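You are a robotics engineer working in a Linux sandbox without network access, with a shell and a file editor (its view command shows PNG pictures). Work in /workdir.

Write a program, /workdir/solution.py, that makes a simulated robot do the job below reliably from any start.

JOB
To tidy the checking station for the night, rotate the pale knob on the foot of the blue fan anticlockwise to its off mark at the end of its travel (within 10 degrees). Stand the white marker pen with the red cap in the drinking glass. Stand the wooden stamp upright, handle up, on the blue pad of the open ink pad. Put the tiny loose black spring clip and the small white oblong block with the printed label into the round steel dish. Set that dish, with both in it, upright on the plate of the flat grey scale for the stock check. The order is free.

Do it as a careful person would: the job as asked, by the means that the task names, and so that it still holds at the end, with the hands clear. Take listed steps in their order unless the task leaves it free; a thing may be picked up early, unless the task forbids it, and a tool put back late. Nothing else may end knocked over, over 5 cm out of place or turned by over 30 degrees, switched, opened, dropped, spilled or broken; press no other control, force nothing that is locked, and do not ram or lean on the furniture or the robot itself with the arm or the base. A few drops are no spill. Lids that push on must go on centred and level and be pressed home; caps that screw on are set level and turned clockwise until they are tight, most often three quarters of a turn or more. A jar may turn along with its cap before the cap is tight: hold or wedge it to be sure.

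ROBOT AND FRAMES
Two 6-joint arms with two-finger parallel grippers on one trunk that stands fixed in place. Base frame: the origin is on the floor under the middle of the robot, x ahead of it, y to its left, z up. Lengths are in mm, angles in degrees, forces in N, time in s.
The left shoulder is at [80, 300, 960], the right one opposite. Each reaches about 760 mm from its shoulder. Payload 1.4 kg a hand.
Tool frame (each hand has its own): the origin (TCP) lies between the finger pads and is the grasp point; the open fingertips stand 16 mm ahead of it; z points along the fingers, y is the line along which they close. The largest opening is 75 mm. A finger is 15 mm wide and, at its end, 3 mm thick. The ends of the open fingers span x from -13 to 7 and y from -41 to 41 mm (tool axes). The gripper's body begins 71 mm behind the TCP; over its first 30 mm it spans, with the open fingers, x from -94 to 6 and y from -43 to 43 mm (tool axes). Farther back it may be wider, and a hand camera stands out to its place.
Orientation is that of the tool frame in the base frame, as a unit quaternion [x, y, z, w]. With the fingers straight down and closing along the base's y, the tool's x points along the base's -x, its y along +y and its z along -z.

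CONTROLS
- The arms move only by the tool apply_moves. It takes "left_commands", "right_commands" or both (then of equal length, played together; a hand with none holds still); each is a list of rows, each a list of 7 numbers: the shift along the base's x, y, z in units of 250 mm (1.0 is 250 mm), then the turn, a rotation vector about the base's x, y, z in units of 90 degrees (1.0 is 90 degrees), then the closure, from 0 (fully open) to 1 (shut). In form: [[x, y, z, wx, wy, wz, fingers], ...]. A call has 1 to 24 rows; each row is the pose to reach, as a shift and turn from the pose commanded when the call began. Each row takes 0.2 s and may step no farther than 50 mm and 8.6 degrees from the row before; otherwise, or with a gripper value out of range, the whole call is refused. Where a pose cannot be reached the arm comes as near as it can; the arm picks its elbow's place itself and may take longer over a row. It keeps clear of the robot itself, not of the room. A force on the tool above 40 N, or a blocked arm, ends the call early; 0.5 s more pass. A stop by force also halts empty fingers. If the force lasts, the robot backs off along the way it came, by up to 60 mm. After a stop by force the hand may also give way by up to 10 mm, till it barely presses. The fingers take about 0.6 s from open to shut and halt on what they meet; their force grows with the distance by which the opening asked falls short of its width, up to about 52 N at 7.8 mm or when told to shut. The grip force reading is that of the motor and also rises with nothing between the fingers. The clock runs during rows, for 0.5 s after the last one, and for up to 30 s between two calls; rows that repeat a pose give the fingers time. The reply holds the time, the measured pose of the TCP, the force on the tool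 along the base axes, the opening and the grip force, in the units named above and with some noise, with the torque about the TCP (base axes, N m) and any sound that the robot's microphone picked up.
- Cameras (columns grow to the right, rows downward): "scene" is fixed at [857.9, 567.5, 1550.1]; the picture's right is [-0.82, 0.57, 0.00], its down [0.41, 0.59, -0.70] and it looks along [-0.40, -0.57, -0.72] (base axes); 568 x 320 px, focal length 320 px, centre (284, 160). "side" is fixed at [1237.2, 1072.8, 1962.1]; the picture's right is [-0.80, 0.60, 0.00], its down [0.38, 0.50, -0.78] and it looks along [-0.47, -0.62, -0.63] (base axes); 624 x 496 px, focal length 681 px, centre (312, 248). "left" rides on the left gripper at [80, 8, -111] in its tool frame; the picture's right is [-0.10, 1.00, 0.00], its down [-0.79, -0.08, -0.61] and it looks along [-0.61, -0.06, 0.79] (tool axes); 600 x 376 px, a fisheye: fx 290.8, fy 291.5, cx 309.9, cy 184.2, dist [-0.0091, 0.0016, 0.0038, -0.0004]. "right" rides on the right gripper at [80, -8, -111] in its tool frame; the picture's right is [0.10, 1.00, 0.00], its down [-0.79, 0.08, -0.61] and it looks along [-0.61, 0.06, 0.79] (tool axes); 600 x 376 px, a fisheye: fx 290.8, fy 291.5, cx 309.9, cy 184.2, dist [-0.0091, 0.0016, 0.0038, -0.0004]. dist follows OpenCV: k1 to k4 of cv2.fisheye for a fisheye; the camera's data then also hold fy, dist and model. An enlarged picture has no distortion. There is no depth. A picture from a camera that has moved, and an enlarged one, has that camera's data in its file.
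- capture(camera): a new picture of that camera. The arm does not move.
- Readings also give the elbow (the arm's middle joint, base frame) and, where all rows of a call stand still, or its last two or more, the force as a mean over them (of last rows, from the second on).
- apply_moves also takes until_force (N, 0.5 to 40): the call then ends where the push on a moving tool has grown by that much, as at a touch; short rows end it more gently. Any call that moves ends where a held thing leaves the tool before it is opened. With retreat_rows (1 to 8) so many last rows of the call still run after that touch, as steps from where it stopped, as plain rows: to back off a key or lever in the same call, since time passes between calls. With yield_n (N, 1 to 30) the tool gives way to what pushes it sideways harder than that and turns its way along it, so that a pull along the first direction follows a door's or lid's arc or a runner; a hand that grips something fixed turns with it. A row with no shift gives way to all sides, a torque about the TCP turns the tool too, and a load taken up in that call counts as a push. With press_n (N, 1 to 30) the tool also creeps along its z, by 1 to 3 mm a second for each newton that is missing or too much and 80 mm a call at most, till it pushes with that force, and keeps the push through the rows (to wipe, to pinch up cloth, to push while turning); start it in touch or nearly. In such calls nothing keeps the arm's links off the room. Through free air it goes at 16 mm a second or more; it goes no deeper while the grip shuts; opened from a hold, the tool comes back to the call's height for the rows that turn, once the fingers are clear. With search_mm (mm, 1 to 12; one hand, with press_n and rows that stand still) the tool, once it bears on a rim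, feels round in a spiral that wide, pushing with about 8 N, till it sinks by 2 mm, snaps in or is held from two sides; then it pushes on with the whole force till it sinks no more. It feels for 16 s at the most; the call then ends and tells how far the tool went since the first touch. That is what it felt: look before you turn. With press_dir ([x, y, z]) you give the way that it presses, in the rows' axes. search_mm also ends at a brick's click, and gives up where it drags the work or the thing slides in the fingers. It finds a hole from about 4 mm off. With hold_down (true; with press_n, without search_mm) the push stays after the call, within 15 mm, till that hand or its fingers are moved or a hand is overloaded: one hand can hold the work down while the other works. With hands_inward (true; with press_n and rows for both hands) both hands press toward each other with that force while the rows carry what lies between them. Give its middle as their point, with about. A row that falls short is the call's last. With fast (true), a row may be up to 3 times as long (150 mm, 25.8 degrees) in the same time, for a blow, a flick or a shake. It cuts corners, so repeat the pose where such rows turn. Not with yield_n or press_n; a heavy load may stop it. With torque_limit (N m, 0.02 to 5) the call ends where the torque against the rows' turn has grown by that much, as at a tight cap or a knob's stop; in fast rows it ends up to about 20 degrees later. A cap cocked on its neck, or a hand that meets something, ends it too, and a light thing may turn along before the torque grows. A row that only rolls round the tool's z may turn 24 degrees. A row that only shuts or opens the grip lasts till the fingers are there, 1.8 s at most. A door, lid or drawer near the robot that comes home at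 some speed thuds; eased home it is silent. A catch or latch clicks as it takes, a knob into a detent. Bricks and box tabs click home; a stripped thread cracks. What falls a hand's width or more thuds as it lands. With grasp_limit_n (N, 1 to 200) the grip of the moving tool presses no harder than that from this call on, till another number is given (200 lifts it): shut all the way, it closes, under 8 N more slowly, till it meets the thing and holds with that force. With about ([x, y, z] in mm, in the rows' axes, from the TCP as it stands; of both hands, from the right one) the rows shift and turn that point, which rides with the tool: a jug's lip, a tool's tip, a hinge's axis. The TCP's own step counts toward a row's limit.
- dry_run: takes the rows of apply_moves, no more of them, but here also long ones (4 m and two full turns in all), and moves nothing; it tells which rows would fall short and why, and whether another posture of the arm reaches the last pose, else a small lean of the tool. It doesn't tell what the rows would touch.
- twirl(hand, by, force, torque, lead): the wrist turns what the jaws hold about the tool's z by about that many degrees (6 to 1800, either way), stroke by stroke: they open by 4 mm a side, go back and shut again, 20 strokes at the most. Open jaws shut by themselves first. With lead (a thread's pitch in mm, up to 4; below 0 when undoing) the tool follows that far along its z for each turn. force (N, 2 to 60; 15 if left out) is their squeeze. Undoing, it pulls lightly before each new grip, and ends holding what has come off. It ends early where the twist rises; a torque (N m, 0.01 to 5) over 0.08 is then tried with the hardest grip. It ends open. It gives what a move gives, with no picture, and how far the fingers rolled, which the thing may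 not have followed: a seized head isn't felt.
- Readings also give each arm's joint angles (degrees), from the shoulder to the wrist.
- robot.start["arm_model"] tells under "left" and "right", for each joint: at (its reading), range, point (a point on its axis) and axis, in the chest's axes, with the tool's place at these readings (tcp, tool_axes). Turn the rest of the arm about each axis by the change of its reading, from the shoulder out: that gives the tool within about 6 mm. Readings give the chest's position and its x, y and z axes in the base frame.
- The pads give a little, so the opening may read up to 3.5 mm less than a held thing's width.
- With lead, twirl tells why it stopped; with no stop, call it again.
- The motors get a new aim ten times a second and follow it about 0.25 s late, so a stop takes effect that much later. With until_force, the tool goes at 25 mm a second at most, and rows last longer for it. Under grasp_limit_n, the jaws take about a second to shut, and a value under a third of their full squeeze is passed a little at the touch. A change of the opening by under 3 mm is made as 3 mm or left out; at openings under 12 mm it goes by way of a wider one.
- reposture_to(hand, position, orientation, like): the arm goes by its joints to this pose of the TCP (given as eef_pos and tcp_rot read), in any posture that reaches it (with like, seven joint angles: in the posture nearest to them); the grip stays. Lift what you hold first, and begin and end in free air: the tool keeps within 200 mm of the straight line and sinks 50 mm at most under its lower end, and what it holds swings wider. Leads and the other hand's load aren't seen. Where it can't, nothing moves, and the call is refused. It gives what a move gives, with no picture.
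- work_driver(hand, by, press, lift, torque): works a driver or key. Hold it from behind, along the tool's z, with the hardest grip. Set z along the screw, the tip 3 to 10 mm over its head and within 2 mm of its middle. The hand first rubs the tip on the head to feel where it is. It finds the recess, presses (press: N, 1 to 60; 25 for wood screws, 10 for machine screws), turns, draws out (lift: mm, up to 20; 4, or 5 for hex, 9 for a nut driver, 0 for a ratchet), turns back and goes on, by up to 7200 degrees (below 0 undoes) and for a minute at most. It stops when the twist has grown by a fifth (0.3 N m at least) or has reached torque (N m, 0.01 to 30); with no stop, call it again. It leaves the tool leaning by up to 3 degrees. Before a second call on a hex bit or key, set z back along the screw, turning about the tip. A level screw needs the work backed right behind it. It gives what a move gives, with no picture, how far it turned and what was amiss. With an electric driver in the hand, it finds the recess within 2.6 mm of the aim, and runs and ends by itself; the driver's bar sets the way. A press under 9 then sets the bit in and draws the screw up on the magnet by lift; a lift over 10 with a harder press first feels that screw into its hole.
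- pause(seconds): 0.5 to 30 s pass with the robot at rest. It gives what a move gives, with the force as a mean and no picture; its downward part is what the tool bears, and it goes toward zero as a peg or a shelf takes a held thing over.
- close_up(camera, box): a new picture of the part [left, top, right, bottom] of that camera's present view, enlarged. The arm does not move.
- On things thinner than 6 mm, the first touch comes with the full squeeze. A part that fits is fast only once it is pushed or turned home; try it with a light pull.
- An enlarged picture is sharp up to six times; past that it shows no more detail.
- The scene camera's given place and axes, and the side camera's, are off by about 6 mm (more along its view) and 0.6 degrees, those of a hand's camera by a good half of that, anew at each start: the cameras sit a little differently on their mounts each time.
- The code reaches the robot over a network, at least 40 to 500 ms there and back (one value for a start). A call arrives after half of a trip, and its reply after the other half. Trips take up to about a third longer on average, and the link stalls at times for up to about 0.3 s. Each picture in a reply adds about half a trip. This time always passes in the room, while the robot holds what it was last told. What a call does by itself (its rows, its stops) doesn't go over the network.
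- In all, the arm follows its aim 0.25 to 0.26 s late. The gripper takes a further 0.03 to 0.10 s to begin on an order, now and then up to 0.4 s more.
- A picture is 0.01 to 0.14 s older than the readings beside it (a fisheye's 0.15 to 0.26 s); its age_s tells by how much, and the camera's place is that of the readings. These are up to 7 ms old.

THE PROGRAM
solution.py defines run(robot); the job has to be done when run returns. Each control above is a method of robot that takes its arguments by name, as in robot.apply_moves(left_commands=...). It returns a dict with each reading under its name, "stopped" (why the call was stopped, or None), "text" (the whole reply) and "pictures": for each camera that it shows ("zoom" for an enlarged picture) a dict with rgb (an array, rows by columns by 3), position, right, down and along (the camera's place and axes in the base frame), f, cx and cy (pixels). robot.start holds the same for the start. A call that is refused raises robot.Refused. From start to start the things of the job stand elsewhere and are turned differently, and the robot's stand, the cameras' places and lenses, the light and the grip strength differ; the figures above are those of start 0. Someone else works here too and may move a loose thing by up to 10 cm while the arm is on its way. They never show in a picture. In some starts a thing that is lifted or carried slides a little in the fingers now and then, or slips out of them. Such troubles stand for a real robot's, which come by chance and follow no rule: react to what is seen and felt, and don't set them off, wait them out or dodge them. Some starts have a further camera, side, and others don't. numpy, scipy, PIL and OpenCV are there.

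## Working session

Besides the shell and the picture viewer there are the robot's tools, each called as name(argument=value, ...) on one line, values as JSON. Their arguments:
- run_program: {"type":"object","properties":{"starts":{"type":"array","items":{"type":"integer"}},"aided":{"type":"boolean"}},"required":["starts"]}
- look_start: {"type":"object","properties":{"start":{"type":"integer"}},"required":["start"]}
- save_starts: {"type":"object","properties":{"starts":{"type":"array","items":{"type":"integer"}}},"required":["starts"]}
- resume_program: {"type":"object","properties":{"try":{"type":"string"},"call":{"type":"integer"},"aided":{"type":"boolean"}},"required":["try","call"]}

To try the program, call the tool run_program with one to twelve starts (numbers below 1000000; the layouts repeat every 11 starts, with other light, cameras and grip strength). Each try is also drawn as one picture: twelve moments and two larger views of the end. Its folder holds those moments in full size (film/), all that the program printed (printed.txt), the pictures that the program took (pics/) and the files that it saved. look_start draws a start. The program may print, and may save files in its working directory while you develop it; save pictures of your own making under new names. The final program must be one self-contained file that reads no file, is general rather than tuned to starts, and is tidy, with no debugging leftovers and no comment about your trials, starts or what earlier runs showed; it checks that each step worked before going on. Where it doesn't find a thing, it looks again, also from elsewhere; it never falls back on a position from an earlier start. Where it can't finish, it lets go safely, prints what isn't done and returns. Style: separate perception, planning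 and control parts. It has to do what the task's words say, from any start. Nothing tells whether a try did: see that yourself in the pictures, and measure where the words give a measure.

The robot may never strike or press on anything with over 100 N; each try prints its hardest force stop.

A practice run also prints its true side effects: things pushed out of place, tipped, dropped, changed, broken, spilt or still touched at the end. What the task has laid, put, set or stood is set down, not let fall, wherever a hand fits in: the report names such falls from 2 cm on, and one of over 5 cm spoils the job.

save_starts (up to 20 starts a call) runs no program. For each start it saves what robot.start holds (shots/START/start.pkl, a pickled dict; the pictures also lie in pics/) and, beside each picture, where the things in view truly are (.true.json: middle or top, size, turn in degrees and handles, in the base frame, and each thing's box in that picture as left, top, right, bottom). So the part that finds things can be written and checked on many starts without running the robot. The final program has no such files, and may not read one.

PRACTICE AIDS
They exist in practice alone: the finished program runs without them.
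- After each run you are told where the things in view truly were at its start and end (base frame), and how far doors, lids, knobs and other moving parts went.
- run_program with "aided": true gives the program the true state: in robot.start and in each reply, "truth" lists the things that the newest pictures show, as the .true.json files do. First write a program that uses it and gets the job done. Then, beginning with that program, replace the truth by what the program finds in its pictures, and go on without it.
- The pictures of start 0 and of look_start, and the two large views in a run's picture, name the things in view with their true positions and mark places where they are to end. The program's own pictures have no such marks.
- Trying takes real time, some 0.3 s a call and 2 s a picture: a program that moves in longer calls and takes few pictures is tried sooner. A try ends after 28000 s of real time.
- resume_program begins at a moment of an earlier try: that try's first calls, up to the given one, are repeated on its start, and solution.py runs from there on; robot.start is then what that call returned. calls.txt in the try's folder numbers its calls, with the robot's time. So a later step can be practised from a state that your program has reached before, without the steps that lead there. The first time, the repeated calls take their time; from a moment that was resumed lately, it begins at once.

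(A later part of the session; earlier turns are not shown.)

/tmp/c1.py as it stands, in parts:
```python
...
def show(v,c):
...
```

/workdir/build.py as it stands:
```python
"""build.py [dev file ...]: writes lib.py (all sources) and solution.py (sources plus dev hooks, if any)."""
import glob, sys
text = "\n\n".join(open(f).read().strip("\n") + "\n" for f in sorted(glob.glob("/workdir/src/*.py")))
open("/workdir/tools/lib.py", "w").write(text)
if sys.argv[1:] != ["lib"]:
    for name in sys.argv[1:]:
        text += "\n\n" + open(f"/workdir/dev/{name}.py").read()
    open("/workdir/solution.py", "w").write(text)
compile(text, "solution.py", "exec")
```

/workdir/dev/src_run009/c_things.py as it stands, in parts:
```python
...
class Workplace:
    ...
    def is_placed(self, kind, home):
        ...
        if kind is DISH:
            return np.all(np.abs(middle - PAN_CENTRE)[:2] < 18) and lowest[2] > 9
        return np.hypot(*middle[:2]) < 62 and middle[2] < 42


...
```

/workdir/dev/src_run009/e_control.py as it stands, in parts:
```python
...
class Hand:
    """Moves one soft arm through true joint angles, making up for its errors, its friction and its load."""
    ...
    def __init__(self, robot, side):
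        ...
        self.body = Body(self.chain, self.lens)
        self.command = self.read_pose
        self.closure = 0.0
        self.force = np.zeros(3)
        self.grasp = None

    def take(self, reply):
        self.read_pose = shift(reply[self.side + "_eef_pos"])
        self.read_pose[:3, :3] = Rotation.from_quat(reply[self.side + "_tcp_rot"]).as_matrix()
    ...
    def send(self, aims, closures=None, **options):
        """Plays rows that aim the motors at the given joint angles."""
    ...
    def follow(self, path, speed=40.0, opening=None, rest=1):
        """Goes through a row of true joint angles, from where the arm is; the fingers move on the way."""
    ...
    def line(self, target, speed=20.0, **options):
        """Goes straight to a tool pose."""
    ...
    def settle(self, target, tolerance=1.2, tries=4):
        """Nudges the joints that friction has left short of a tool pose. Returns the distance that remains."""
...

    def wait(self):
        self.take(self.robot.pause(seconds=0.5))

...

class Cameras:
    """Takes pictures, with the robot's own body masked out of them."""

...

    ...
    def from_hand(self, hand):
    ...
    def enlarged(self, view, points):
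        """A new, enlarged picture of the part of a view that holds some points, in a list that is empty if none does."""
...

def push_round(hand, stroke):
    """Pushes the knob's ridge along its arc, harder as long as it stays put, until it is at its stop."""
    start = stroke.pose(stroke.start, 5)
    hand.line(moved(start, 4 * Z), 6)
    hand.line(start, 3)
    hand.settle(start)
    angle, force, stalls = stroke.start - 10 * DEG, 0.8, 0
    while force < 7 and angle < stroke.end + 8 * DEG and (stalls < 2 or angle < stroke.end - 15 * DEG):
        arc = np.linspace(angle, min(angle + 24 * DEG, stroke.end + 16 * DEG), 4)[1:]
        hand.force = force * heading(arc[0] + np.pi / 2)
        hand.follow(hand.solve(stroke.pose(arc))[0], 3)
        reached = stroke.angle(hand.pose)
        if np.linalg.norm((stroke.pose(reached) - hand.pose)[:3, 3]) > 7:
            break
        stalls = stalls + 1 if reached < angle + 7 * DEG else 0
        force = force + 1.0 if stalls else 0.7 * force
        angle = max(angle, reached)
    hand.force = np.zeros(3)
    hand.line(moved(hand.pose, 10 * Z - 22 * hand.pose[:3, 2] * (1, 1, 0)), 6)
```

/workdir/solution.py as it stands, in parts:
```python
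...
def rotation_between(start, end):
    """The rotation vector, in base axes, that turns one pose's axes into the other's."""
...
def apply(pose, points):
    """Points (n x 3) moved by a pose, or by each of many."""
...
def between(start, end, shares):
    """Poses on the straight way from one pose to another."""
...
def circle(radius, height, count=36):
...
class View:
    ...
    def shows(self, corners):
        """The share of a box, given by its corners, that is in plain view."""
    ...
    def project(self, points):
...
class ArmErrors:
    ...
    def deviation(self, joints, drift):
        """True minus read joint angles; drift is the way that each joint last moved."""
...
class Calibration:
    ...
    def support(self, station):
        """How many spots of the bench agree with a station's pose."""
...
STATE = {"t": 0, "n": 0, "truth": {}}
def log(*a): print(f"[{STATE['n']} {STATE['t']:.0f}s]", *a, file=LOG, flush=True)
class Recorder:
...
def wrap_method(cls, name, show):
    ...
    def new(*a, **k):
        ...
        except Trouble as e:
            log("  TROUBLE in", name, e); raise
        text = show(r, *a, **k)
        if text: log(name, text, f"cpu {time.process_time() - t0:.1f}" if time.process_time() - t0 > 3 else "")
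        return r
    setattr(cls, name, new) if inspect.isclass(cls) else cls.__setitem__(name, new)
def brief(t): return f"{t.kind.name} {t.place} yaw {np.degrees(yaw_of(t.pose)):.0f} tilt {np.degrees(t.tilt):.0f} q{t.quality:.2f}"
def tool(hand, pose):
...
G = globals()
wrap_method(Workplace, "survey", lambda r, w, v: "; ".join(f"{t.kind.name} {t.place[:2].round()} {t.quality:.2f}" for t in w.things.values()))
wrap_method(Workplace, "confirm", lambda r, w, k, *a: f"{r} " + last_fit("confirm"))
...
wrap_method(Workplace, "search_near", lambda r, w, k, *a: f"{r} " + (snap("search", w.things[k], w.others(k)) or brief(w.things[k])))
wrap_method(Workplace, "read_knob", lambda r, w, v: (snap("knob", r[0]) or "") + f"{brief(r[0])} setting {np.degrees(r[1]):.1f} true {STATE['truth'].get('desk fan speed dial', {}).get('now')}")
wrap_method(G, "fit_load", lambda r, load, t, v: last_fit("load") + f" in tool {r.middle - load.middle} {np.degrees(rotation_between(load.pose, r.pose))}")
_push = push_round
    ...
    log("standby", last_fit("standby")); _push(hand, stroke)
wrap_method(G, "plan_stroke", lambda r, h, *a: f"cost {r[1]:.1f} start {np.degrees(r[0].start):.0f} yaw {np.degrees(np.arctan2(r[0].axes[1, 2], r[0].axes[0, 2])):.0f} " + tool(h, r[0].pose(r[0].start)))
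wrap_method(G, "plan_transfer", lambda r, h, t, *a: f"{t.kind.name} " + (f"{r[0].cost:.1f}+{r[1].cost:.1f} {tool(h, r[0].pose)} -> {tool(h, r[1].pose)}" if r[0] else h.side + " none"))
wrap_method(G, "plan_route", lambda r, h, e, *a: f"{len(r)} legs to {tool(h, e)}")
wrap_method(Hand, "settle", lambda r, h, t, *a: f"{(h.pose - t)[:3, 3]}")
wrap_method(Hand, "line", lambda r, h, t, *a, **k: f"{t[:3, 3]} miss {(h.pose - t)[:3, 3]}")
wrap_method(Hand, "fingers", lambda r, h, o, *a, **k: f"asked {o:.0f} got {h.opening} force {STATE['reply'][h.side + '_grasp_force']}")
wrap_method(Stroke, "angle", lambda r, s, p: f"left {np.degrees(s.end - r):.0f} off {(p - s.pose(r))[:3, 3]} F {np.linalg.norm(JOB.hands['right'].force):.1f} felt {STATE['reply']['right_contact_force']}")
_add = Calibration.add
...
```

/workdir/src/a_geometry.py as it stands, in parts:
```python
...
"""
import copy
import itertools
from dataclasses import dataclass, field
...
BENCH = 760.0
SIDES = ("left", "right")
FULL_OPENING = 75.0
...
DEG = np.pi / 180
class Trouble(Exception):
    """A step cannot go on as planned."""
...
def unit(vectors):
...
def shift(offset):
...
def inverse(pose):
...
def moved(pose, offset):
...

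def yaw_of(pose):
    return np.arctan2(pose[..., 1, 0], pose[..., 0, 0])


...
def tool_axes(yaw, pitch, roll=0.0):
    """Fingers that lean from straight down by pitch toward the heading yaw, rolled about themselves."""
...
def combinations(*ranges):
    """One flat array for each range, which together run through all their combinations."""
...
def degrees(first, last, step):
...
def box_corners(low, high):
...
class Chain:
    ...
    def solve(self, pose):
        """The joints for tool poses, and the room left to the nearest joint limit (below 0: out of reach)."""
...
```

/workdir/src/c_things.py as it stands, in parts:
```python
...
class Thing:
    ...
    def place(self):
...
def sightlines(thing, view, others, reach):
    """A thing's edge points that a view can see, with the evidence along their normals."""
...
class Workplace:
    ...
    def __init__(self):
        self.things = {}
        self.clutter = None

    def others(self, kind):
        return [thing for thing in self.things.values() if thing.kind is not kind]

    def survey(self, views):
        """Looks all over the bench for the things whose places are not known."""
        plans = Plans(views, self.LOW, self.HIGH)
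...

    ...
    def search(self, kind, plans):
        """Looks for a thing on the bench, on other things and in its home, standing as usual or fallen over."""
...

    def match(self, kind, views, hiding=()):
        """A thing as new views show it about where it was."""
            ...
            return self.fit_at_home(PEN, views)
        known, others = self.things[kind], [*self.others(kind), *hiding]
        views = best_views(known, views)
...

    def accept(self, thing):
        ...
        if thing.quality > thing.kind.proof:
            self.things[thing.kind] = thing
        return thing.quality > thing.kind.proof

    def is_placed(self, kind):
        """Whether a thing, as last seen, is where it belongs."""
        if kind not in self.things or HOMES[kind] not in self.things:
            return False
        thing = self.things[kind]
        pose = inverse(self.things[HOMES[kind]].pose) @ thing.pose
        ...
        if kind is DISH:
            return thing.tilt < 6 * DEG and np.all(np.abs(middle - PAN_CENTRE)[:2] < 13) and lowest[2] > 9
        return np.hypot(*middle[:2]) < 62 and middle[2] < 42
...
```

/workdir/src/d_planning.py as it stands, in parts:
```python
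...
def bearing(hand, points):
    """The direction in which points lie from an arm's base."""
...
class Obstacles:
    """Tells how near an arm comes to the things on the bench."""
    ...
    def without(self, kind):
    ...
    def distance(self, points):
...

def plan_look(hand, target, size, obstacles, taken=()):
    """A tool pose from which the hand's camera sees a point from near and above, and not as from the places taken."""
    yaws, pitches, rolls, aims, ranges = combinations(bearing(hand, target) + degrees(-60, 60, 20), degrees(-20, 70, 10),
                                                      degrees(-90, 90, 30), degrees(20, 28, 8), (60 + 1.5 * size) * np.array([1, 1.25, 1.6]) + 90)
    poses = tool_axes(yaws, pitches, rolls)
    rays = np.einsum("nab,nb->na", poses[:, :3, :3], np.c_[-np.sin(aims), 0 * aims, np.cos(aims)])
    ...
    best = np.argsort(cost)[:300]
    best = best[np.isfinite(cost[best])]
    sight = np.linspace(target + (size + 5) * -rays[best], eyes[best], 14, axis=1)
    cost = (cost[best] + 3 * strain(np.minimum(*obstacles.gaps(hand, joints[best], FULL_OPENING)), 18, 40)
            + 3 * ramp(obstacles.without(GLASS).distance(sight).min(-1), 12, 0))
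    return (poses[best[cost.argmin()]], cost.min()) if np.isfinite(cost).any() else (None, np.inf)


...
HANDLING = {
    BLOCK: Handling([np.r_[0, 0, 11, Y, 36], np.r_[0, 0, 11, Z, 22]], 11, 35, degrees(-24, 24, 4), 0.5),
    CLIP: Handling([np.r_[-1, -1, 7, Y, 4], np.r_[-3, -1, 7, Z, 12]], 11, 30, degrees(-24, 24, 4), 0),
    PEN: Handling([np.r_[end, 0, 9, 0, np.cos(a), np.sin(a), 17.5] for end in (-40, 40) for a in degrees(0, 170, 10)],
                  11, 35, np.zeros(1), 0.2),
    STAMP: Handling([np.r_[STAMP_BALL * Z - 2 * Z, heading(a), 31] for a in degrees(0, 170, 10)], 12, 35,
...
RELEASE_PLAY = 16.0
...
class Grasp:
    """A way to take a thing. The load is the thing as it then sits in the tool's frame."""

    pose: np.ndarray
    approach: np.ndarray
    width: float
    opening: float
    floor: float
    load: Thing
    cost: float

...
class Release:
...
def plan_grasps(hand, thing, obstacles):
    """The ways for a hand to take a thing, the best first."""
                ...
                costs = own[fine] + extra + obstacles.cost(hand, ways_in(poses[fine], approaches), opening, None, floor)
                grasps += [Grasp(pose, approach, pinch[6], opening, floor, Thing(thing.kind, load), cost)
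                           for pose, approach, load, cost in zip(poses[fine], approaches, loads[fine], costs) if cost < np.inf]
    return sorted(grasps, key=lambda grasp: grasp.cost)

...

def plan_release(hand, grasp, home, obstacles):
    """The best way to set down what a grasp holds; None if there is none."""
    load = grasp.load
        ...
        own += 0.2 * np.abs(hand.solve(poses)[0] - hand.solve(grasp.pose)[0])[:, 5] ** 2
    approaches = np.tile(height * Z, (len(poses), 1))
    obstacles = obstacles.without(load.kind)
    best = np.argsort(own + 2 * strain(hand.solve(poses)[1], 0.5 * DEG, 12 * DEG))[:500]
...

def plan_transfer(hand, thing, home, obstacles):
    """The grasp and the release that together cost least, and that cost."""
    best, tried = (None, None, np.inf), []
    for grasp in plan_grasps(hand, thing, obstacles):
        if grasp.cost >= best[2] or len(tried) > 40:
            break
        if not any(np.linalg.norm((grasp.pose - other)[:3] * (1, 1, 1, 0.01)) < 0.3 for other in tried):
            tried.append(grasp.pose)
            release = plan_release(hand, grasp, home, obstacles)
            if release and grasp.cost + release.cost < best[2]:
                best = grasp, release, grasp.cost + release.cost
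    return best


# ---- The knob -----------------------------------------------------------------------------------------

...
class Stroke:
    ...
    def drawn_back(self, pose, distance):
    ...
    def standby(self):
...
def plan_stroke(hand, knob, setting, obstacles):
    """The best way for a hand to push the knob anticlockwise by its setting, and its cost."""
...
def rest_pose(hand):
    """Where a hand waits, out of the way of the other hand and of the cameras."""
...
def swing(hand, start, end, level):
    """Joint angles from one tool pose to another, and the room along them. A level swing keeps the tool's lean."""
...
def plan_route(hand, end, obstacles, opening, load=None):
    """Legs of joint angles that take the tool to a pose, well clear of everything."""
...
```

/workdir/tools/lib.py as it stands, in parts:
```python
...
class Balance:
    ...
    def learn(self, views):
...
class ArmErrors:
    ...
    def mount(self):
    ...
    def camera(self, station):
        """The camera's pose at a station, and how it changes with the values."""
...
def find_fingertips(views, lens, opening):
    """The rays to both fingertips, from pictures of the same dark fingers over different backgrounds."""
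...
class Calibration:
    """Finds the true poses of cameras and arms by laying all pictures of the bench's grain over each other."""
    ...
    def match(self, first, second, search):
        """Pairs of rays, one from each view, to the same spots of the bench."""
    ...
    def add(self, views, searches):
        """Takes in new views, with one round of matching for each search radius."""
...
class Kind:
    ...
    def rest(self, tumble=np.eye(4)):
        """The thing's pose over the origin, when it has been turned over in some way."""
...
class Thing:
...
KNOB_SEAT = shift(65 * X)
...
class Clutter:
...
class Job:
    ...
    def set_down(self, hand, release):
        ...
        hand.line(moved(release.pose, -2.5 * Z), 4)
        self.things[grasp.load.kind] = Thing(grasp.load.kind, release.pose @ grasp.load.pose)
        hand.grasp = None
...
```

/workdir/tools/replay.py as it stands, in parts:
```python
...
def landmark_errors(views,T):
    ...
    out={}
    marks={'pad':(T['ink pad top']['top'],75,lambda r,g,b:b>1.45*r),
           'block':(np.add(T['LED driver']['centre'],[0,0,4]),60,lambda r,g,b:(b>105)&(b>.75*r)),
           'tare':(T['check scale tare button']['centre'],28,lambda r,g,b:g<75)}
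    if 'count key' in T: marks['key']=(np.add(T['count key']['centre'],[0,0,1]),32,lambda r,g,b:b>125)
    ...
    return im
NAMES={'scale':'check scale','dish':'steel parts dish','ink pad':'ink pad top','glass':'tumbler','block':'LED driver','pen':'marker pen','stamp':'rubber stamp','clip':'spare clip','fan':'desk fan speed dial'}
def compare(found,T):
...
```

```bash
cd /workdir && python - <<'EOF'
s=open('src/e_control.py').read()
s=s.replace('''        self.force = np.zeros(3)
        self.grasp = None

    def take''','''        self.force = np.zeros(3)
        self.grasp = None
        self.stopped = False

    def take''')
s=s.replace('''                self.command = self.read_pose
                raise Trouble''','''                self.command, self.stopped = self.read_pose, True
                raise Trouble''')
i=s.index('    def wait(self):'); j=s.index('class Cameras:')
s=s[:i]+'''    def lower(self, target, deepest):
        """Goes down toward a pose and past it, until the tool or its load rests. Returns the height left over it."""
        height = self.pose[2, 3] - target[2, 3]
        while height > -deepest:
            height = max(height - 20, 8) if height > 9 else height - 6
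            aim, before = moved(target, height * Z), self.pose[2, 3]
            if height < 0:
                self.force = np.zeros(3)
            self.line(aim, 8)
            lag = self.pose[2, 3] - aim[2, 3]
            if lag > 12 or (lag > 6 and before - self.pose[2, 3] < 1.5):
                break
            if height == 8 and lag < 5:
                self.settle(aim, 2, 3)
        return self.pose[2, 3] - target[2, 3]

    def relax(self):
        """Stops pushing, where the arm is."""
        self.force = np.zeros(3)
        self.send(np.tile(self.read_joints, (2, 1)))

    def wait(self):
        self.take(self.robot.pause(seconds=0.5))

    def resume(self):
        """After a stop, gives the motors a known aim again: where the arm is."""
        if self.stopped:
            reply = self.robot.pause(seconds=0.5)
            self.take(reply)
            self.command, self.stopped = self.read_pose, False
            self.take(self.robot.reposture_to(hand=self.side, position=reply[self.side + "_eef_pos"],
                                              orientation=reply[self.side + "_tcp_rot"],
                                              like=reply[self.side + "_joint angles"]))

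    def fingers(self, opening, force=None, steps=1):
        """Opens or shuts the fingers with the arm at rest."""
        closure = 1 - opening / FULL_OPENING
        closures = np.r_[np.linspace(1 - self.opening / FULL_OPENING, closure, steps + 1)[1:], closure]
        options = {"grasp_limit_n": force} if force else {}
        self.send(np.tile(self.nominal.solve(self.command)[0], (len(closures), 1)), closures.clip(0, 1), **options)

    def holds(self, width):
        """Whether the shut fingers have something of about a width between them."""
        return max(width - 7, 0.9) < self.opening < width + 6


'''+s[j:]
i=s.index('def push_round')
s=s[:i].rstrip('\n')+'''


def push_round(hand, stroke):
    """Pushes the knob's ridge along its arc, harder as long as it stays put, until it is at its stop."""
    hand.line(stroke.drawn_back(stroke.pose(stroke.start), 12), 8)
    hand.settle(stroke.drawn_back(stroke.pose(stroke.start), 8))
    angle, push, trim = stroke.start - 25 * DEG, 0.0, np.zeros(3)
    for _ in range(30):
        hand.force = push * stroke.push(angle) + trim
        hand.line(stroke.pose(angle + 16 * DEG), 3)
        reached = stroke.angle(hand.pose)
        astray = (stroke.pose(reached) - hand.pose)[:3, 3]
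        push = push + 1.5 if reached < angle + 6 * DEG else 0.5 * push
        angle, trim = reached, 0.7 * trim + 0.1 * astray
        if np.linalg.norm(astray) > 8 or angle > stroke.end + 12 * DEG:
            break
        if push > (3.5 if angle > stroke.end - 25 * DEG else 10):
            break
    hand.force = np.zeros(3)
    hand.line(stroke.drawn_back(hand.pose, 30), 8)
'''
open('src/e_control.py','w').write(s)
EOF
cat > src/f_job.py <<'EOF'
# ======================================================================================================
# The job
# ======================================================================================================

STEPS = {KNOB: "turn the fan's knob to its off mark", DISH: "set the dish on the scale",
         BLOCK: "put the block in the dish", CLIP: "put the clip in the dish",
         STAMP: "stand the stamp on the ink pad", PEN: "stand the pen in the glass"}

# Places of the left hand, high over the bench, with its yaw, pitch and roll in degrees. The right hand mirrors them.
FIRST_TOUR = ((400, 300, 930, 0, -4, 0), (470, 380, 980, 0, 12, 50), (480, 240, 1000, -10, 30, 0),
              (450, 130, 970, 10, 12, -60), (400, 100, 960, -60, 20, 0))
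SECOND_TOUR = ((330, 360, 960, 20, 0, 30), (540, 330, 990, 0, 35, -30), (520, 120, 990, -25, 25, 30),
               (340, 170, 950, -30, 0, 0))


def around(point, size):
    return box_corners(point - size, point + size)


class Job:
    """Surveys the bench, does the steps one by one, and goes over them until a look finds all of them done."""

    PASSES, ATTEMPTS, TOURS = 4, 4, 4

    def __init__(self, robot):
        self.hands = {side: Hand(robot, side) for side in SIDES}
        self.cameras = Cameras(robot, self.hands)
        self.calibration = Calibration({side: hand.errors for side, hand in self.hands.items()})
        self.workplace = Workplace()
        self.things = self.workplace.things
        self.undone = dict.fromkeys(STEPS, "it was not begun")
        self.tours_left = self.TOURS
        self.handled = False

    # ---- Moving about ---------------------------------------------------------------------------------

    def obstacles(self, hand):
        return Obstacles(self.workplace.others(hand.load and hand.load.kind), self.workplace.clutter)

    def go(self, hand, pose, opening=None):
        """Takes a hand to a pose, once the other one is out of the way."""
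        for other in self.hands.values():
            if other is not hand:
                self.fly(other, rest_pose(other))
        self.travel(hand, pose, opening)

    def travel(self, hand, pose, opening=None):
        legs = plan_route(hand, pose, self.obstacles(hand), max(hand.opening, opening or 0), hand.load)
        for leg in legs:
            hand.follow(leg, 25 if hand.load else 42, opening, rest=int(leg is legs[-1]))

    def fly(self, hand, pose):
        """Takes an empty hand to a pose high over the bench."""
        if np.linalg.norm((hand.pose - pose)[:3, 3]) < 30:
            return
        if self.workplace.clutter:
            self.travel(hand, pose, FULL_OPENING)
        else:
            hand.follow(swing(hand, hand.pose, pose, False)[0], 45)

    def park(self):
        for hand in self.hands.values():
            self.fly(hand, rest_pose(hand))

    # ---- Looking --------------------------------------------------------------------------------------

    def tour(self, stops):
        """Pictures of the whole bench: from both hands, high over it, and from the scene camera."""
        views = []
        self.park()
        for hand, outward in zip(self.hands.values(), (1, -1)):
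            for x, y, z, yaw, pitch, roll in stops:
                axes = tool_axes(outward * yaw * DEG, pitch * DEG, outward * roll * DEG)
                self.fly(hand, shift([x, outward * y, z]) @ axes)
                views.append(self.cameras.from_hand(hand))
            self.park()
        for x, y in itertools.product((400, 640), (-330, -90, 150, 390)):
            views += self.from_afar(np.array([x, y, BENCH + 20]), 130)
        return views

    def from_afar(self, point, reach):
        return self.cameras.enlarged(self.cameras.overview, around(point, np.array([reach, reach, min(reach, 40)])))

    def survey(self):
        """Learns the errors of arms and cameras, and finds the things."""
        views = self.tour(FIRST_TOUR)
        for side, hand in self.hands.items():
            own = [view for view in views if view.station.side == side]
            hand.errors.sightings = find_fingertips(own, hand.lens, hand.opening)
        self.calibration.add(views, (40, 12, 4))
        for side, balance in self.cameras.balances.items():
            balance.learn([view for view in views if view.station.side == side])
        self.workplace.survey(views)
        if len(self.things) < len(Workplace.KINDS):
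            views = self.survey_again(views)
        self.workplace.clutter = Clutter(views, self.things.values())

    def survey_again(self, earlier=()):
        self.tours_left -= 1
        views = self.tour((FIRST_TOUR, SECOND_TOUR)[self.tours_left % 2])
        self.calibration.add(views, (12, 4))
        views += earlier
        self.workplace.survey(views)
        return views

    def require(self, *kinds):
        """Makes sure that the places of some things are known."""
        if any(kind not in self.things for kind in kinds) and self.tours_left:
            self.survey_again()
        for kind in kinds:
            if kind not in self.things:
                raise Trouble(f"the {kind.name} is nowhere to be seen")

    def glance(self, hand, thing):
        """New pictures from a hand where it is: a whole one, and an enlarged one of a thing."""
        view = self.cameras.from_hand(hand)
        self.calibration.add([view], (6, 3))
        return [view, *self.cameras.enlarged(view, around(thing.middle, thing.kind.radius + 12))]

    def look_at(self, hand, thing, earlier=()):
        """Pictures of a thing from near by, and not from the places of earlier ones."""
        obstacles, places = self.obstacles(hand).without(thing.kind), [view.place for view in earlier]
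        for looker in sorted(self.hands.values(), key=lambda other: other is not hand):
            pose = plan_look(looker, thing, obstacles, places)
            if pose is not None:
                self.go(looker, pose, FULL_OPENING)
                return self.glance(looker, thing)
        raise Trouble(f"there is no place to look at the {thing.kind.name} from")

    def nearest_hand(self, thing):
        return min(self.hands.values(), key=lambda hand: np.linalg.norm(thing.middle - hand.chain.points[0]))

    def locate(self, hand, kind):
        """Finds out from near by where a thing is now: where it was, or somewhere around there."""
        for _ in range(2):
            views = self.look_at(hand, self.things[kind])
            thing = self.workplace.match(kind, views)
            if thing.quality < 0.75:
                views += self.look_at(hand, self.things[kind], views)
                thing = self.workplace.match(kind, views)
            if self.workplace.accept(thing):
                return
            if not self.workplace.search_near(kind, views + self.from_afar(self.things[kind].middle, 150)):
                break
        del self.things[kind]
        raise Trouble(f"the {kind.name} is not where it was")

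    # ---- The knob -------------------------------------------------------------------------------------

    def switch_off_fan(self):
        self.require(FAN)
        hand, seat = self.nearest_hand(self.things[FAN]), Thing(KNOB, self.things[FAN].pose @ KNOB_SEAT)
        for pushes_left in (3, 2, 1, 0):
            views = self.look_at(hand, seat)
            views += self.look_at(hand, seat, views)
            knob, setting = read_knob(self.things[FAN], views)
            self.things[FAN].pose = moved(self.things[FAN].pose, knob.place - seat.place)
            seat.pose = self.things[FAN].pose @ KNOB_SEAT
            if abs(setting) < 5 * DEG:
                return
            if pushes_left:
                self.push_knob(hand, knob, setting)
        raise Trouble(f"the knob stays {setting / DEG:.0f} degrees from the mark")

    def push_knob(self, hand, knob, setting):
        stroke, cost = plan_stroke(hand, knob, setting, self.obstacles(hand))
        if cost == np.inf:
            raise Trouble("the knob is out of reach")
        self.handled = True
        self.go(hand, stroke.standby(), 0.0)
        views = best_views(knob, self.glance(hand, knob))
        across = 3 * np.array([np.r_[unit(np.cross(knob.middle - hand.pose[:3, 3], Z)), 0, 0, 0], np.r_[Z, 0, 0, 0]])
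        stroke.axis = fit(knob, views, (), (5, 3, 2), across).place
        hand.way_out = stroke.standby()
        push_round(hand, stroke)
        hand.way_out = None

    # ---- Moving things --------------------------------------------------------------------------------

    def bring_home(self, kind):
        """Takes a thing to where it belongs, unless it is there, and looks whether it is there in the end."""
        self.require(kind, HOMES[kind])
        hand = self.nearest_hand(self.things[kind])
        if not self.workplace.is_placed(kind):
            hand = self.plan_transfer(kind, self.hands.values())[0]
            self.locate(hand, HOMES[kind])
            self.locate(hand, kind)
        if not self.workplace.is_placed(kind):
            hand, grasp = self.plan_transfer(kind, self.hands.values(), hand)
            self.handled = True
            self.pick_up(hand, grasp)
            self.deliver(hand)
        self.locate(hand, kind)
        if not self.workplace.is_placed(kind):
            raise Trouble(f"the {kind.name} is not in its place")

    def plan_transfer(self, kind, hands, favoured=None):
        thing, home = self.things[kind], self.things[HOMES[kind]]
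        plans = [(hand, *plan_transfer(hand, thing, home, self.obstacles(hand))) for hand in hands]
        hand, grasp, _ = min(plans, key=lambda plan: plan[2] - 0.7 * (plan[0] is favoured))
        if grasp is None:
            self.locate(self.nearest_hand(thing), kind)
            raise Trouble(f"there is no way to bring the {kind.name} to the {home.kind.name}")
        return hand, grasp

    def pick_up(self, hand, grasp):
        kind, handling = grasp.load.kind, HANDLING[grasp.load.kind]
        self.go(hand, moved(grasp.pose, grasp.approach), grasp.opening)
        hand.way_out = hand.pose
        for share in (0.4, 0):
            self.aim(hand, grasp)
            hand.line(moved(grasp.pose, share * grasp.approach), 12 if share else 7)
            miss = hand.settle(moved(grasp.pose, share * grasp.approach))
        if miss > 5:
            raise Trouble(f"the fingers do not get round the {kind.name}")
        grasp.load.pose = moved(grasp.load.pose, (inverse(hand.pose) @ grasp.pose)[:3, 3] * (1, 0, 1))
        hand.grasp = grasp
        hand.fingers(0.0, handling.force)
        if not hand.holds(grasp.width):
            hand.grasp = None
            hand.fingers(grasp.opening)
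            raise Trouble(f"the fingers missed the {kind.name}")
        hand.force, hand.way_out = handling.weight * Z, None
        lifted = moved(grasp.pose, 30 * Z + 0.4 * grasp.approach * (1, 1, 0))
        hand.line(lifted, 10)
        hand.settle(lifted, 3)
        self.check_load(hand)

    def aim(self, hand, grasp):
        """Corrects a grasp by a look from where the hand is."""
        before = self.things[grasp.load.kind]
        thing = fit(before, best_views(before, self.glance(hand, before)), self.workplace.others(before.kind))
        if self.workplace.accept(thing):
            grasp.pose = thing.pose @ inverse(before.pose) @ grasp.pose
        elif thing.exposure > 0.6:
            raise Trouble(f"the {thing.kind.name} is no longer where it was")

    def check_load(self, hand):
        """Feels and looks whether a hand still holds its load, and notes how that sits in the fingers."""
        load = hand.load
        if not hand.holds(hand.grasp.width):
            raise Trouble(f"the {load.kind.name} has slipped")
        if load.kind is not CLIP:
            held = Thing(load.kind, hand.pose @ load.pose)
            views = self.glance(hand, held) + self.from_afar(held.middle, load.kind.radius + 30)
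            seen = fit_load(load, views[0].station.pose @ inverse(hand.errors.mount()), views)
            if seen.quality > 0.5:
                hand.grasp.load = seen

    def deliver(self, hand):
        """Carries a load over its home, checks both once more from there, and sets it down."""
        release = self.plan_release(hand)
        for _ in range(4):
            self.go(hand, moved(release.pose, release.approach))
            self.check_load(hand)
            self.check_home(hand)
            earlier, release = release, self.plan_release(hand, release)
            if pose_gap(earlier.pose, release.pose) < 40 and self.set_down(hand, release):
                return
        raise Trouble(f"the {hand.load.kind.name} does not come to rest in its place")

    def check_home(self, hand):
        kind = HOMES[hand.load.kind]
        views = self.glance(hand, self.things[kind]) + self.from_afar(self.things[kind].middle, 150)
        held = self.things[hand.load.kind] = Thing(hand.load.kind, hand.pose @ hand.load.pose)
        home = self.workplace.match(kind, views)
        if not self.workplace.accept(home) and home.exposure > 0.8 and home.quality < 0.6 * kind.proof:
            raise Trouble(f"the {kind.name} is not where the {held.kind.name} was to go")

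    def plan_release(self, hand, earlier=None):
        home = self.things[HOMES[hand.load.kind]]
        release = plan_release(hand, hand.grasp, home, self.obstacles(hand), earlier)
        if release is None:
            raise Trouble(f"there is no way to set the {hand.load.kind.name} down")
        return release

    def set_down(self, hand, release, anyway=False):
        """Lowers a load until it rests. Lets go of it if that is at about the right height, and says whether."""
        above, grasp = moved(release.pose, release.approach), hand.grasp
        hand.line(above, 15)
        hand.settle(above, 2)
        hand.way_out = above
        rests = -22 < hand.lower(release.pose, 45 if anyway else 32) < 12 or anyway
        if rests:
            hand.relax()
            self.things[grasp.load.kind] = Thing(grasp.load.kind, moved(release.pose @ grasp.load.pose, 0 * Z))
            hand.grasp = None
            hand.fingers(grasp.width + RELEASE_PLAY, steps=3)
            above = moved(release.pose, 45 * unit(Z - 0.5 * release.pose[:3, 2]))
        else:
            hand.force = HANDLING[grasp.load.kind].weight * Z
        hand.line(above, 10)
        hand.way_out = None
        return rests

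    def recover(self, hand):
        """After trouble: draws a hand clear, and puts back what it still holds."""
        hand.resume()
        grasp, way_out, hand.way_out = hand.grasp, hand.way_out, None
        if grasp and hand.opening < 0.9:
            fallen = moved(grasp.pose @ grasp.load.pose, (hand.pose - grasp.pose)[:3, 3] * (1, 1, 0))
            self.things[grasp.load.kind] = Thing(grasp.load.kind, fallen)
            hand.grasp = None
        hand.force = HANDLING[grasp.load.kind].weight * Z if hand.grasp else np.zeros(3)
        if way_out is not None:
            hand.line(way_out, 10)
        if hand.grasp:
            back = Release(grasp.origin @ inverse(hand.load.pose), 25 * Z, 0.0)
            self.travel(hand, moved(back.pose, back.approach))
            self.set_down(hand, back, anyway=True)

    # ---- The whole ------------------------------------------------------------------------------------

    def attempt(self, step):
        try:
            for hand in self.hands.values():
                self.recover(hand)
            if step is KNOB:
                self.switch_off_fan()
            else:
                self.bring_home(step)
        except Exception as trouble:
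            self.undone[step] = str(trouble)
            return False
        self.undone.pop(step, None)
        return True

    def work(self):
        self.survey()
        for _ in range(self.PASSES):
            self.handled = False
            for step in STEPS:
                any(self.attempt(step) for _ in range(self.ATTEMPTS))
            if not self.handled:
                break

    def finish(self):
        """Leaves both hands empty and clear of the bench, and tells what is not done."""
        for hand in self.hands.values():
            for _ in range(2):
                with contextlib.suppress(Exception):
                    self.recover(hand)
                    self.fly(hand, rest_pose(hand))
        for step, reason in self.undone.items():
            print(f"Not done: {STEPS[step]} ({reason}).")


def run(robot):
    job = Job(robot)
    try:
        job.work()
    except Exception as trouble:
        print(f"The work was broken off: {trouble}.")
    job.finish()
EOF
python - <<'EOF'
import re
s=open('/workdir/src/a_geometry.py').read()
s=s.replace('import copy\n','import contextlib\nimport copy\n')
s=s.replace('''def yaw_of(pose):''','''def pose_gap(first, second):
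    """How far two poses are apart, with a radian counting as 100 mm."""
    return np.linalg.norm((first - second)[..., :3, :] * (70, 70, 70, 1), axis=(-2, -1))


def yaw_of(pose):''')
open('/workdir/src/a_geometry.py','w').write(s)
s=open('/workdir/src/e_control.py').read()
s=s.replace('''        self.grasp = None
        self.stopped = False
''','''        self.grasp = None
        self.way_out = None
        self.stopped = False
''')
open('/workdir/src/e_control.py','w').write(s)
s=open('/workdir/src/d_planning.py').read()
s=s.replace('''def plan_look(hand, target, size, obstacles, taken=()):
    """A tool pose from which the hand's camera sees a point from near and above, and not as from the places taken."""
    yaws, pitches, rolls, aims, ranges = combinations(bearing(hand, target) + degrees(-60, 60, 20), degrees(-20, 70, 10),
                                                      degrees(-90, 90, 30), degrees(20, 28, 8), (60 + 1.5 * size) * np.array([1, 1.25, 1.6]) + 90)
''','''def plan_look(hand, thing, obstacles, taken=()):
    """A tool pose from which the hand's camera sees a thing from near and above, and not as from the places taken."""
    target, size = thing.middle, min(thing.kind.radius, 110)
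    yaws, pitches, rolls, aims, ranges = combinations(
        bearing(hand, target) + degrees(-60, 60, 20), degrees(-20, 70, 10), degrees(-90, 90, 30), degrees(20, 28, 8),
        90 + (60 + 1.5 * size) * np.array([1, 1.25, 1.6]))
''')
s=s.replace('''    best = best[np.isfinite(cost[best])]
    sight''','''    best = best[np.isfinite(cost[best])]
    if not len(best):
        return None
    sight''')
s=s.replace('''            + 3 * ramp(obstacles.without(GLASS).distance(sight).min(-1), 12, 0))
    return (poses[best[cost.argmin()]], cost.min()) if np.isfinite(cost).any() else (None, np.inf)
''','''            + 3 * ramp(obstacles.without(GLASS).without(thing.kind).distance(sight).min(-1), 12, 0))
    return poses[best[cost.argmin()]] if cost.min() < np.inf else None
''')
s=s.replace('''    """A way to take a thing. The load is the thing as it then sits in the tool's frame."""

    pose: np.ndarray
    approach: np.ndarray
    width: float
    opening: float
    floor: float
    load: Thing
''','''    """A way to take a thing from its origin. The load is the thing as it then sits in the tool's frame."""

    pose: np.ndarray
    approach: np.ndarray
    width: float
    opening: float
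    origin: np.ndarray
    load: Thing
''')
s=s.replace('''                grasps += [Grasp(pose, approach, pinch[6], opening, floor, Thing(thing.kind, load), cost)
                           for pose, approach, load, cost in zip(poses[fine], approaches, loads[fine], costs) if cost < np.inf]
''','''                for pose, approach, load, cost in zip(poses[fine], approaches, loads[fine], costs):
                    if cost < np.inf:
                        grasps.append(Grasp(pose, approach, pinch[6], opening, thing.pose, Thing(thing.kind, load), cost))
''')
s=s.replace('''def plan_release(hand, grasp, home, obstacles):
    """The best way to set down what a grasp holds; None if there is none."""''','''def plan_release(hand, grasp, home, obstacles, earlier=None):
    """The best way to set down what a grasp holds, near an earlier plan if need be; None if there is none."""''')
s=s.replace('''    approaches = np.tile(height * Z, (len(poses), 1))
''','''    if earlier:
        own += np.minimum(pose_gap(poses, earlier.pose) / 50, 1.5)
    approaches = np.tile(height * Z, (len(poses), 1))
''')
i=s.index('def plan_transfer'); j=s.index('# ---- The knob')
s=s[:i]+'''def plan_transfer(hand, thing, home, obstacles):
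    """The grasp that costs least together with its release, and that cost."""
    best, least, tried = None, np.inf, []
    for grasp in plan_grasps(hand, thing, obstacles):
        if grasp.cost >= least or len(tried) > 40:
            break
        if all(pose_gap(grasp.pose, other) > 21 for other in tried):
            tried.append(grasp.pose)
            release = plan_release(hand, grasp, home, obstacles)
            if release and grasp.cost + release.cost < least:
                best, least = grasp, grasp.cost + release.cost
    return best, least


'''+s[j:]
open('/workdir/src/d_planning.py','w').write(s)
s=open('/workdir/src/f_job.py').read()
s=s.replace("obstacles, places = self.obstacles(hand).without(thing.kind), [view.place for view in earlier]","obstacles, places = self.obstacles(hand), [view.place for view in earlier]")
s=s.replace("moved(release.pose @ grasp.load.pose, 0 * Z)","release.pose @ grasp.load.pose")
open('/workdir/src/f_job.py','w').write(s)
EOF
python build.py lib; python - <<'EOF'
import pickle
d=pickle.load(open('/workdir/runs/007_start100/cal.pkl','rb')) if False else None
import glob
s=pickle.load(open(sorted(glob.glob('/workdir/shots/*/start.pkl'))[0],'rb'))
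print([k for k in s.keys()]); print(s['right_joint angles'], type(s['right_eef_pos']))
EOF
```

```text
['stopped', 'text', 'time_s', 'left_eef_pos', 'left_tcp_rot', 'left_contact_force', 'left_ft_torque', 'left_width', 'left_grasp_force', 'left_joint angles', 'left_elbow', 'right_eef_pos', 'right_tcp_rot', 'right_contact_force', 'right_ft_torque', 'right_width', 'right_grasp_force', 'right_joint angles', 'right_elbow', 'chest position', 'chest axes', 'pictures', 'arm_model']
[0.2, 26.8, 0.0, 93.4, 60.0, 90.4, -0.2] <class 'list'>
```

```bash
cd /workdir && python - <<'EOF'
s=open('src/c_things.py').read()
s=s.replace('''        self.things = {}
        self.clutter = None

    def others''','''        self.things = {}
        self.missing = set(self.KINDS)
        self.clutter = None

    def others''')
s=s.replace('''        """Looks all over the bench for the things whose places are not known."""''','''        """Looks all over the bench for the missing things."""''')
s=s.replace('''            if kind not in self.things:
                self.search(kind, plans)''','''            if kind in self.missing:
                self.search(kind, plans)''')
s=s.replace('''    def match(self, kind, views, hiding=()):''','''    def match(self, kind, views):''')
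s=s.replace('''self.things[kind], [*self.others(kind), *hiding]''','''self.things[kind], self.others(kind)''')
s=s.replace('''            self.things[thing.kind] = thing
        return''','''            self.things[thing.kind] = thing
            self.missing.discard(thing.kind)
        return''')
s=s.replace('''        if kind not in self.things or HOMES[kind] not in self.things:
            return False
''','')
s=s.replace("[:2] < 13) and lowest","[:2] < 18) and lowest")
open('src/c_things.py','w').write(s)
s=open('src/f_job.py').read()
s=s.replace("        if len(self.things) < len(Workplace.KINDS):\n","        if self.workplace.missing:\n")
s=s.replace('''        if any(kind not in self.things for kind in kinds) and self.tours_left:
            self.survey_again()
        for kind in kinds:
            if kind not in self.things:
''','''        if self.workplace.missing.intersection(kinds) and self.tours_left:
            self.survey_again()
        for kind in kinds:
            if kind in self.workplace.missing:
''')
s=s.replace("        del self.things[kind]\n","        self.workplace.missing.add(kind)\n")
s=s.replace('''            grasp.pose = thing.pose @ inverse(before.pose) @ grasp.pose
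''','''            grasp.pose, grasp.origin = thing.pose @ inverse(before.pose) @ grasp.pose, thing.pose
''')
s=s.replace("45 if anyway else 32) < 12 or anyway","45 if anyway else 32) < 18 or anyway")
s=s.replace('''            fallen = moved(grasp.pose @ grasp.load.pose, (hand.pose - grasp.pose)[:3, 3] * (1, 1, 0))
            self.things[grasp.load.kind] = Thing(grasp.load.kind, fallen)
''','''            carried = (hand.pose @ grasp.load.pose - grasp.origin)[:3, 3]
            self.things[grasp.load.kind] = Thing(grasp.load.kind, moved(grasp.origin, carried * (1, 1, 0)))
''')
s=s.replace('''                any(self.attempt(step) for _ in range(self.ATTEMPTS))
''','''                for _ in range(self.ATTEMPTS):
                    if self.attempt(step):
                        break
''')
open('src/f_job.py','w').write(s)
EOF
cat > dev/trace.py <<'EOF'
import pickle, time, traceback, inspect, os
np.set_printoptions(precision=1, suppress=True, linewidth=200)
LOG = open("log.txt", "w")
STATE = {"t": 0, "n": 0, "truth": {}, "cap": 1100}
class Cap(BaseException): pass
def log(*a): print(f"[{STATE['n']} {STATE['t']:.0f}s]", *a, file=LOG, flush=True)
class Recorder:
    def __init__(self, robot):
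        self.robot, self.start, self.Refused = robot, robot.start, robot.Refused
    def __getattr__(self, name):
        def call(**k):
            if STATE["t"] > STATE["cap"]: raise Cap()
            r = getattr(self.robot, name)(**k)
            STATE["n"] += 1; STATE["t"] = r.get("time_s", STATE["t"])
            if "right_contact_force" in r: STATE["reply"] = r
            for t in r.get("truth") or []: STATE["truth"][t["name"] + (" top" if "top" in t else "")] = t
            extra = [l for l in r["text"].split("\n") if any(w in l.lower() for w in ("sound", "heard", "click", "thud", "short", "stopped"))]
            if r.get("stopped") or extra or name == "reposture_to": log("  REPLY", name, r.get("stopped"), extra)
            return r
        return call
def wrap_method(cls, name, show):
    old = getattr(cls, name) if inspect.isclass(cls) else cls[name]
    def new(*a, **k):
        t0 = time.process_time()
        try:
            r = old(*a, **k)
        except Trouble as e:
            if not hasattr(e, "told"): e.told = log("  TROUBLE in", name, e)
            raise
        except Exception as e:
            if not hasattr(e, "told"): e.told = log("  ERROR", traceback.format_exc()); print("ERROR", repr(e)[:200])
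            raise
        text = show(r, *a, **k)
        if text: log(name, text, f"cpu {time.process_time() - t0:.1f}" if time.process_time() - t0 > 3 else "")
        return r
    setattr(cls, name, new) if inspect.isclass(cls) else cls.__setitem__(name, new)
TRUE = {'scale':'check scale','dish':'steel parts dish','ink pad':'ink pad top','glass':'tumbler','block':'LED driver','pen':'marker pen','stamp':'rubber stamp','clip':'spare clip','knob':'desk fan speed dial'}
def true(t):
    e = STATE["truth"].get(TRUE.get(t.kind.name))
    return f" true {np.array(e.get('centre', e.get('top')))}" if e else ""
def brief(t): return f"{t.kind.name} {t.middle} yaw {np.degrees(yaw_of(t.pose)):.0f} tilt {np.degrees(t.tilt):.0f} q{t.quality:.2f} e{t.exposure:.1f} v{len(t.views)}"
def tool(hand, pose):
    j, room = hand.solve(pose)
    return f"{hand.side[0]} {pose[:3, 3].round()} p{np.degrees(np.arccos(-pose[2, 2])):.0f} j5 {np.degrees(j[4]) - 90:.0f} j6 {np.degrees(j[5]):.0f} r{np.degrees(room):.0f}"
def pack(v): return dict(png=cv2.imencode(".png", v.rgb)[1], clear=np.packbits(v.clear > .5), focal=v.focal, centre=v.centre, bend=v.bend, pose=v.station.pose, offset=v.balance.offset, side=v.station.side)
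def snap(label, thing, before=None, views=None, **more):
    others = JOB.workplace.others(thing.kind) if label not in ("load", "knob", "standby") else []
    label = f"fit_{STATE['n']:03d}_{label}_{thing.kind.name.replace(' ', '')}"
    pickle.dump(dict(kind=thing.kind.name, pose=thing.pose, before=(before or thing).pose, others=[(o.kind.name, o.pose) for o in others], truth=dict(STATE["truth"]),
                     views=[pack(v) for v in views or thing.views], **more), open(label + ".pkl", "wb"))
    for k, v in enumerate(thing.views[:3]):
        c = thing.middle; ray = unit(c - v.place); r = unit(np.cross(ray, Z)); d = np.cross(ray, r); half = thing.kind.radius * 1.2 + 12
        g = np.linspace(-half, half, 300); P = c + g[None, :, None] * r + g[:, None, None] * d
        im = cv2.remap(np.ascontiguousarray(v.rgb[..., ::-1]), v.project(P).astype(np.float32), None, cv2.INTER_CUBIC)
        if v.shows(apply(thing.pose, thing.kind.corners)):
            P, N, off, ev, share, pixel = sightlines(thing, v, others, 2.0)
            q = P - v.place; q = q * (np.linalg.norm(c - v.place) / (q @ ray))[:, None] + v.place - c
            good = ev[:, np.abs(off) < 1.2 + pixel / 2].max(1) > .5 if len(P) else []
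            for p, ok in zip(np.c_[q @ r, q @ d] / half * 149.5 + 149.5, good):
                cv2.circle(im, tuple(int(x) for x in np.clip(p, -999, 9999) * 16), 12, (0, 255, 0) if ok else (0, 0, 255), -1, cv2.LINE_AA, 4)
        cv2.putText(im, f"{label[4:]} {thing.quality:.2f}", (2, 296), 0, 0.45, (0, 255, 255), 1)
        cv2.imwrite(f"{label}_{k}.jpg", im)
    return brief(thing) + (f" moved {thing.middle - before.middle} {np.degrees(np.linalg.norm(rotation_between(before.pose, thing.pose))):.1f}d" if before else "") + true(thing)
G = globals()
_fit = fit
def fit(thing, *a, **k):
    r = _fit(thing, *a, **k)
    caller = inspect.currentframe().f_back.f_code.co_name
    if caller in ("aim", "push_knob"): log(caller, snap({"aim": "aim"}.get(caller, "standby"), r, thing))
    return r
def pickled_world():
    pickle.dump((JOB.robot_start, {s: h.errors.values for s, h in JOB.hands.items()}, [(t.kind.name, t.pose) for t in JOB.things.values()], JOB.workplace.clutter), open(f"world_{STATE['n']:03d}.pkl", "wb"))
wrap_method(Workplace, "survey", lambda r, w, v: "; ".join(f"{t.kind.name} {t.place[:2].round()} {t.quality:.2f}" for t in w.things.values()) + f" missing {[k.name for k in w.missing]}"
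            + (pickle.dump([pack(x) for x in v], open(f"survey_{STATE['n']:03d}.pkl", "wb")) or "" if w.missing else ""))
wrap_method(Workplace, "match", lambda r, w, k, v: snap("match", r, w.things[k], v))
wrap_method(Workplace, "search_near", lambda r, w, k, v: f"{r} " + snap("search", w.things[k], None, v))
wrap_method(G, "read_knob", lambda r, f, v: snap("knob", r[0]) + f" setting {np.degrees(r[1]):.1f} true {STATE['truth'].get('desk fan speed dial', {}).get('now')}")
wrap_method(G, "fit_load", lambda r, load, t, v: snap("load", Thing(r.kind, t @ r.pose, r.quality, r.views), Thing(r.kind, t @ load.pose), tool=t) + f" in tool {r.middle - load.middle} {np.degrees(rotation_between(load.pose, r.pose))}")
wrap_method(G, "plan_stroke", lambda r, h, *a: f"cost {r[1]:.1f} start {np.degrees(r[0].start):.0f} yaw {np.degrees(np.arctan2(r[0].axes[1, 2], r[0].axes[0, 2])):.0f} " + tool(h, r[0].pose(r[0].start)))
wrap_method(G, "plan_transfer", lambda r, h, t, *a: f"{t.kind.name} " + (f"{r[0].cost:.1f} of {r[1]:.1f} {tool(h, r[0].pose)}" if r[0] else h.side + " none" + (pickled_world() or "")))
wrap_method(Job, "plan_release", lambda r, j, h, *a: f"{r.cost:.1f} {tool(h, r.pose)}")
wrap_method(G, "plan_route", lambda r, h, e, *a: f"{len(r)} legs to {tool(h, e)}")
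wrap_method(Hand, "settle", lambda r, h, t, *a: f"{(h.pose - t)[:3, 3]}")
wrap_method(Hand, "line", lambda r, h, t, *a, **k: f"{t[:3, 3]} miss {(h.pose - t)[:3, 3]}" if inspect.currentframe().f_back.f_back.f_code.co_name != "push_round" else "")
wrap_method(Hand, "lower", lambda r, h, t, *a: f"rests at {r:.1f} off {(h.pose - t)[:3, 3]}")
wrap_method(Hand, "fingers", lambda r, h, o, *a, **k: f"asked {o:.0f} got {h.opening} force {STATE['reply'][h.side + '_grasp_force']}")
wrap_method(Stroke, "angle", lambda r, s, p: f"left {np.degrees(s.end - r):.0f} off {(p - s.pose(r))[:3, 3]} F {np.linalg.norm(JOB.hands['right'].force):.1f} felt {STATE['reply']['right_contact_force']}")
for name in ("recover", "switch_off_fan", "bring_home", "locate", "pick_up", "deliver"): wrap_method(Job, name, lambda *a: "")
wrap_method(Job, "attempt", lambda r, j, s: f"==== {s.name} {r}" + ("" if r else (print(f"{STATE['t']:.0f}s {s.name}: {j.undone[s]}") or pickled_world() or "")))
_add = Calibration.add
def add(c, views, searches):
    before = views[0].station.pose.copy(); _add(c, views, searches); s = views[0].station
    if s.side: log("calib", (s.pose - before)[:3, 3], "support", c.support(s), "model", (c.errors[s.side].camera(s)[0] - s.pose)[:3, 3])
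Calibration.add = add
def extra(job): pass
def run(robot):
    global JOB
    JOB = Job(Recorder(robot)); JOB.robot_start = {k: v for k, v in robot.start.items()}
    try:
        JOB.work(); extra(JOB); JOB.finish()
    except Cap:
        print("TIME CAP")
    except Exception:
        log(traceback.format_exc()); print("CRASH", traceback.format_exc()[-300:])
    log("end", [k.name for k in JOB.undone])
EOF
cat > dev/knob.py <<'EOF'
STEPS = {KNOB: STEPS[KNOB]}
STATE["cap"] = 420
Job.PASSES = 1
def extra(job):
    hand = job.hands["right"]; a = shift([430, -300, 980]) @ tool_axes(0, 20 * DEG)
    def there_and_back():
        for d in (60 * Y, -40 * Z, 0 * X): hand.line(moved(a, d))
    job.go(hand, a); there_and_back()
    try:
        rows = hand.solve(between(a, moved(a, 90 * X), np.linspace(0, 1, 7)[1:]))[0]
        hand.send(rows - hand.errors.deviation(rows, hand.drift), until_force=0.5)
    except Trouble as e:
        log("STOP", e)
    hand.stopped = True; p = hand.pose; hand.resume(); log("resumed", (hand.pose - p)[:3, 3]); hand.line(a); there_and_back()
EOF
python build.py trace knob && python -c "
import ast,sys; ast.parse(open('/workdir/solution.py').read())" && cd /tmp && python -c "
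import sys; sys.path.insert(0,'/workdir'); import solution"
```

```text
(no output)
```

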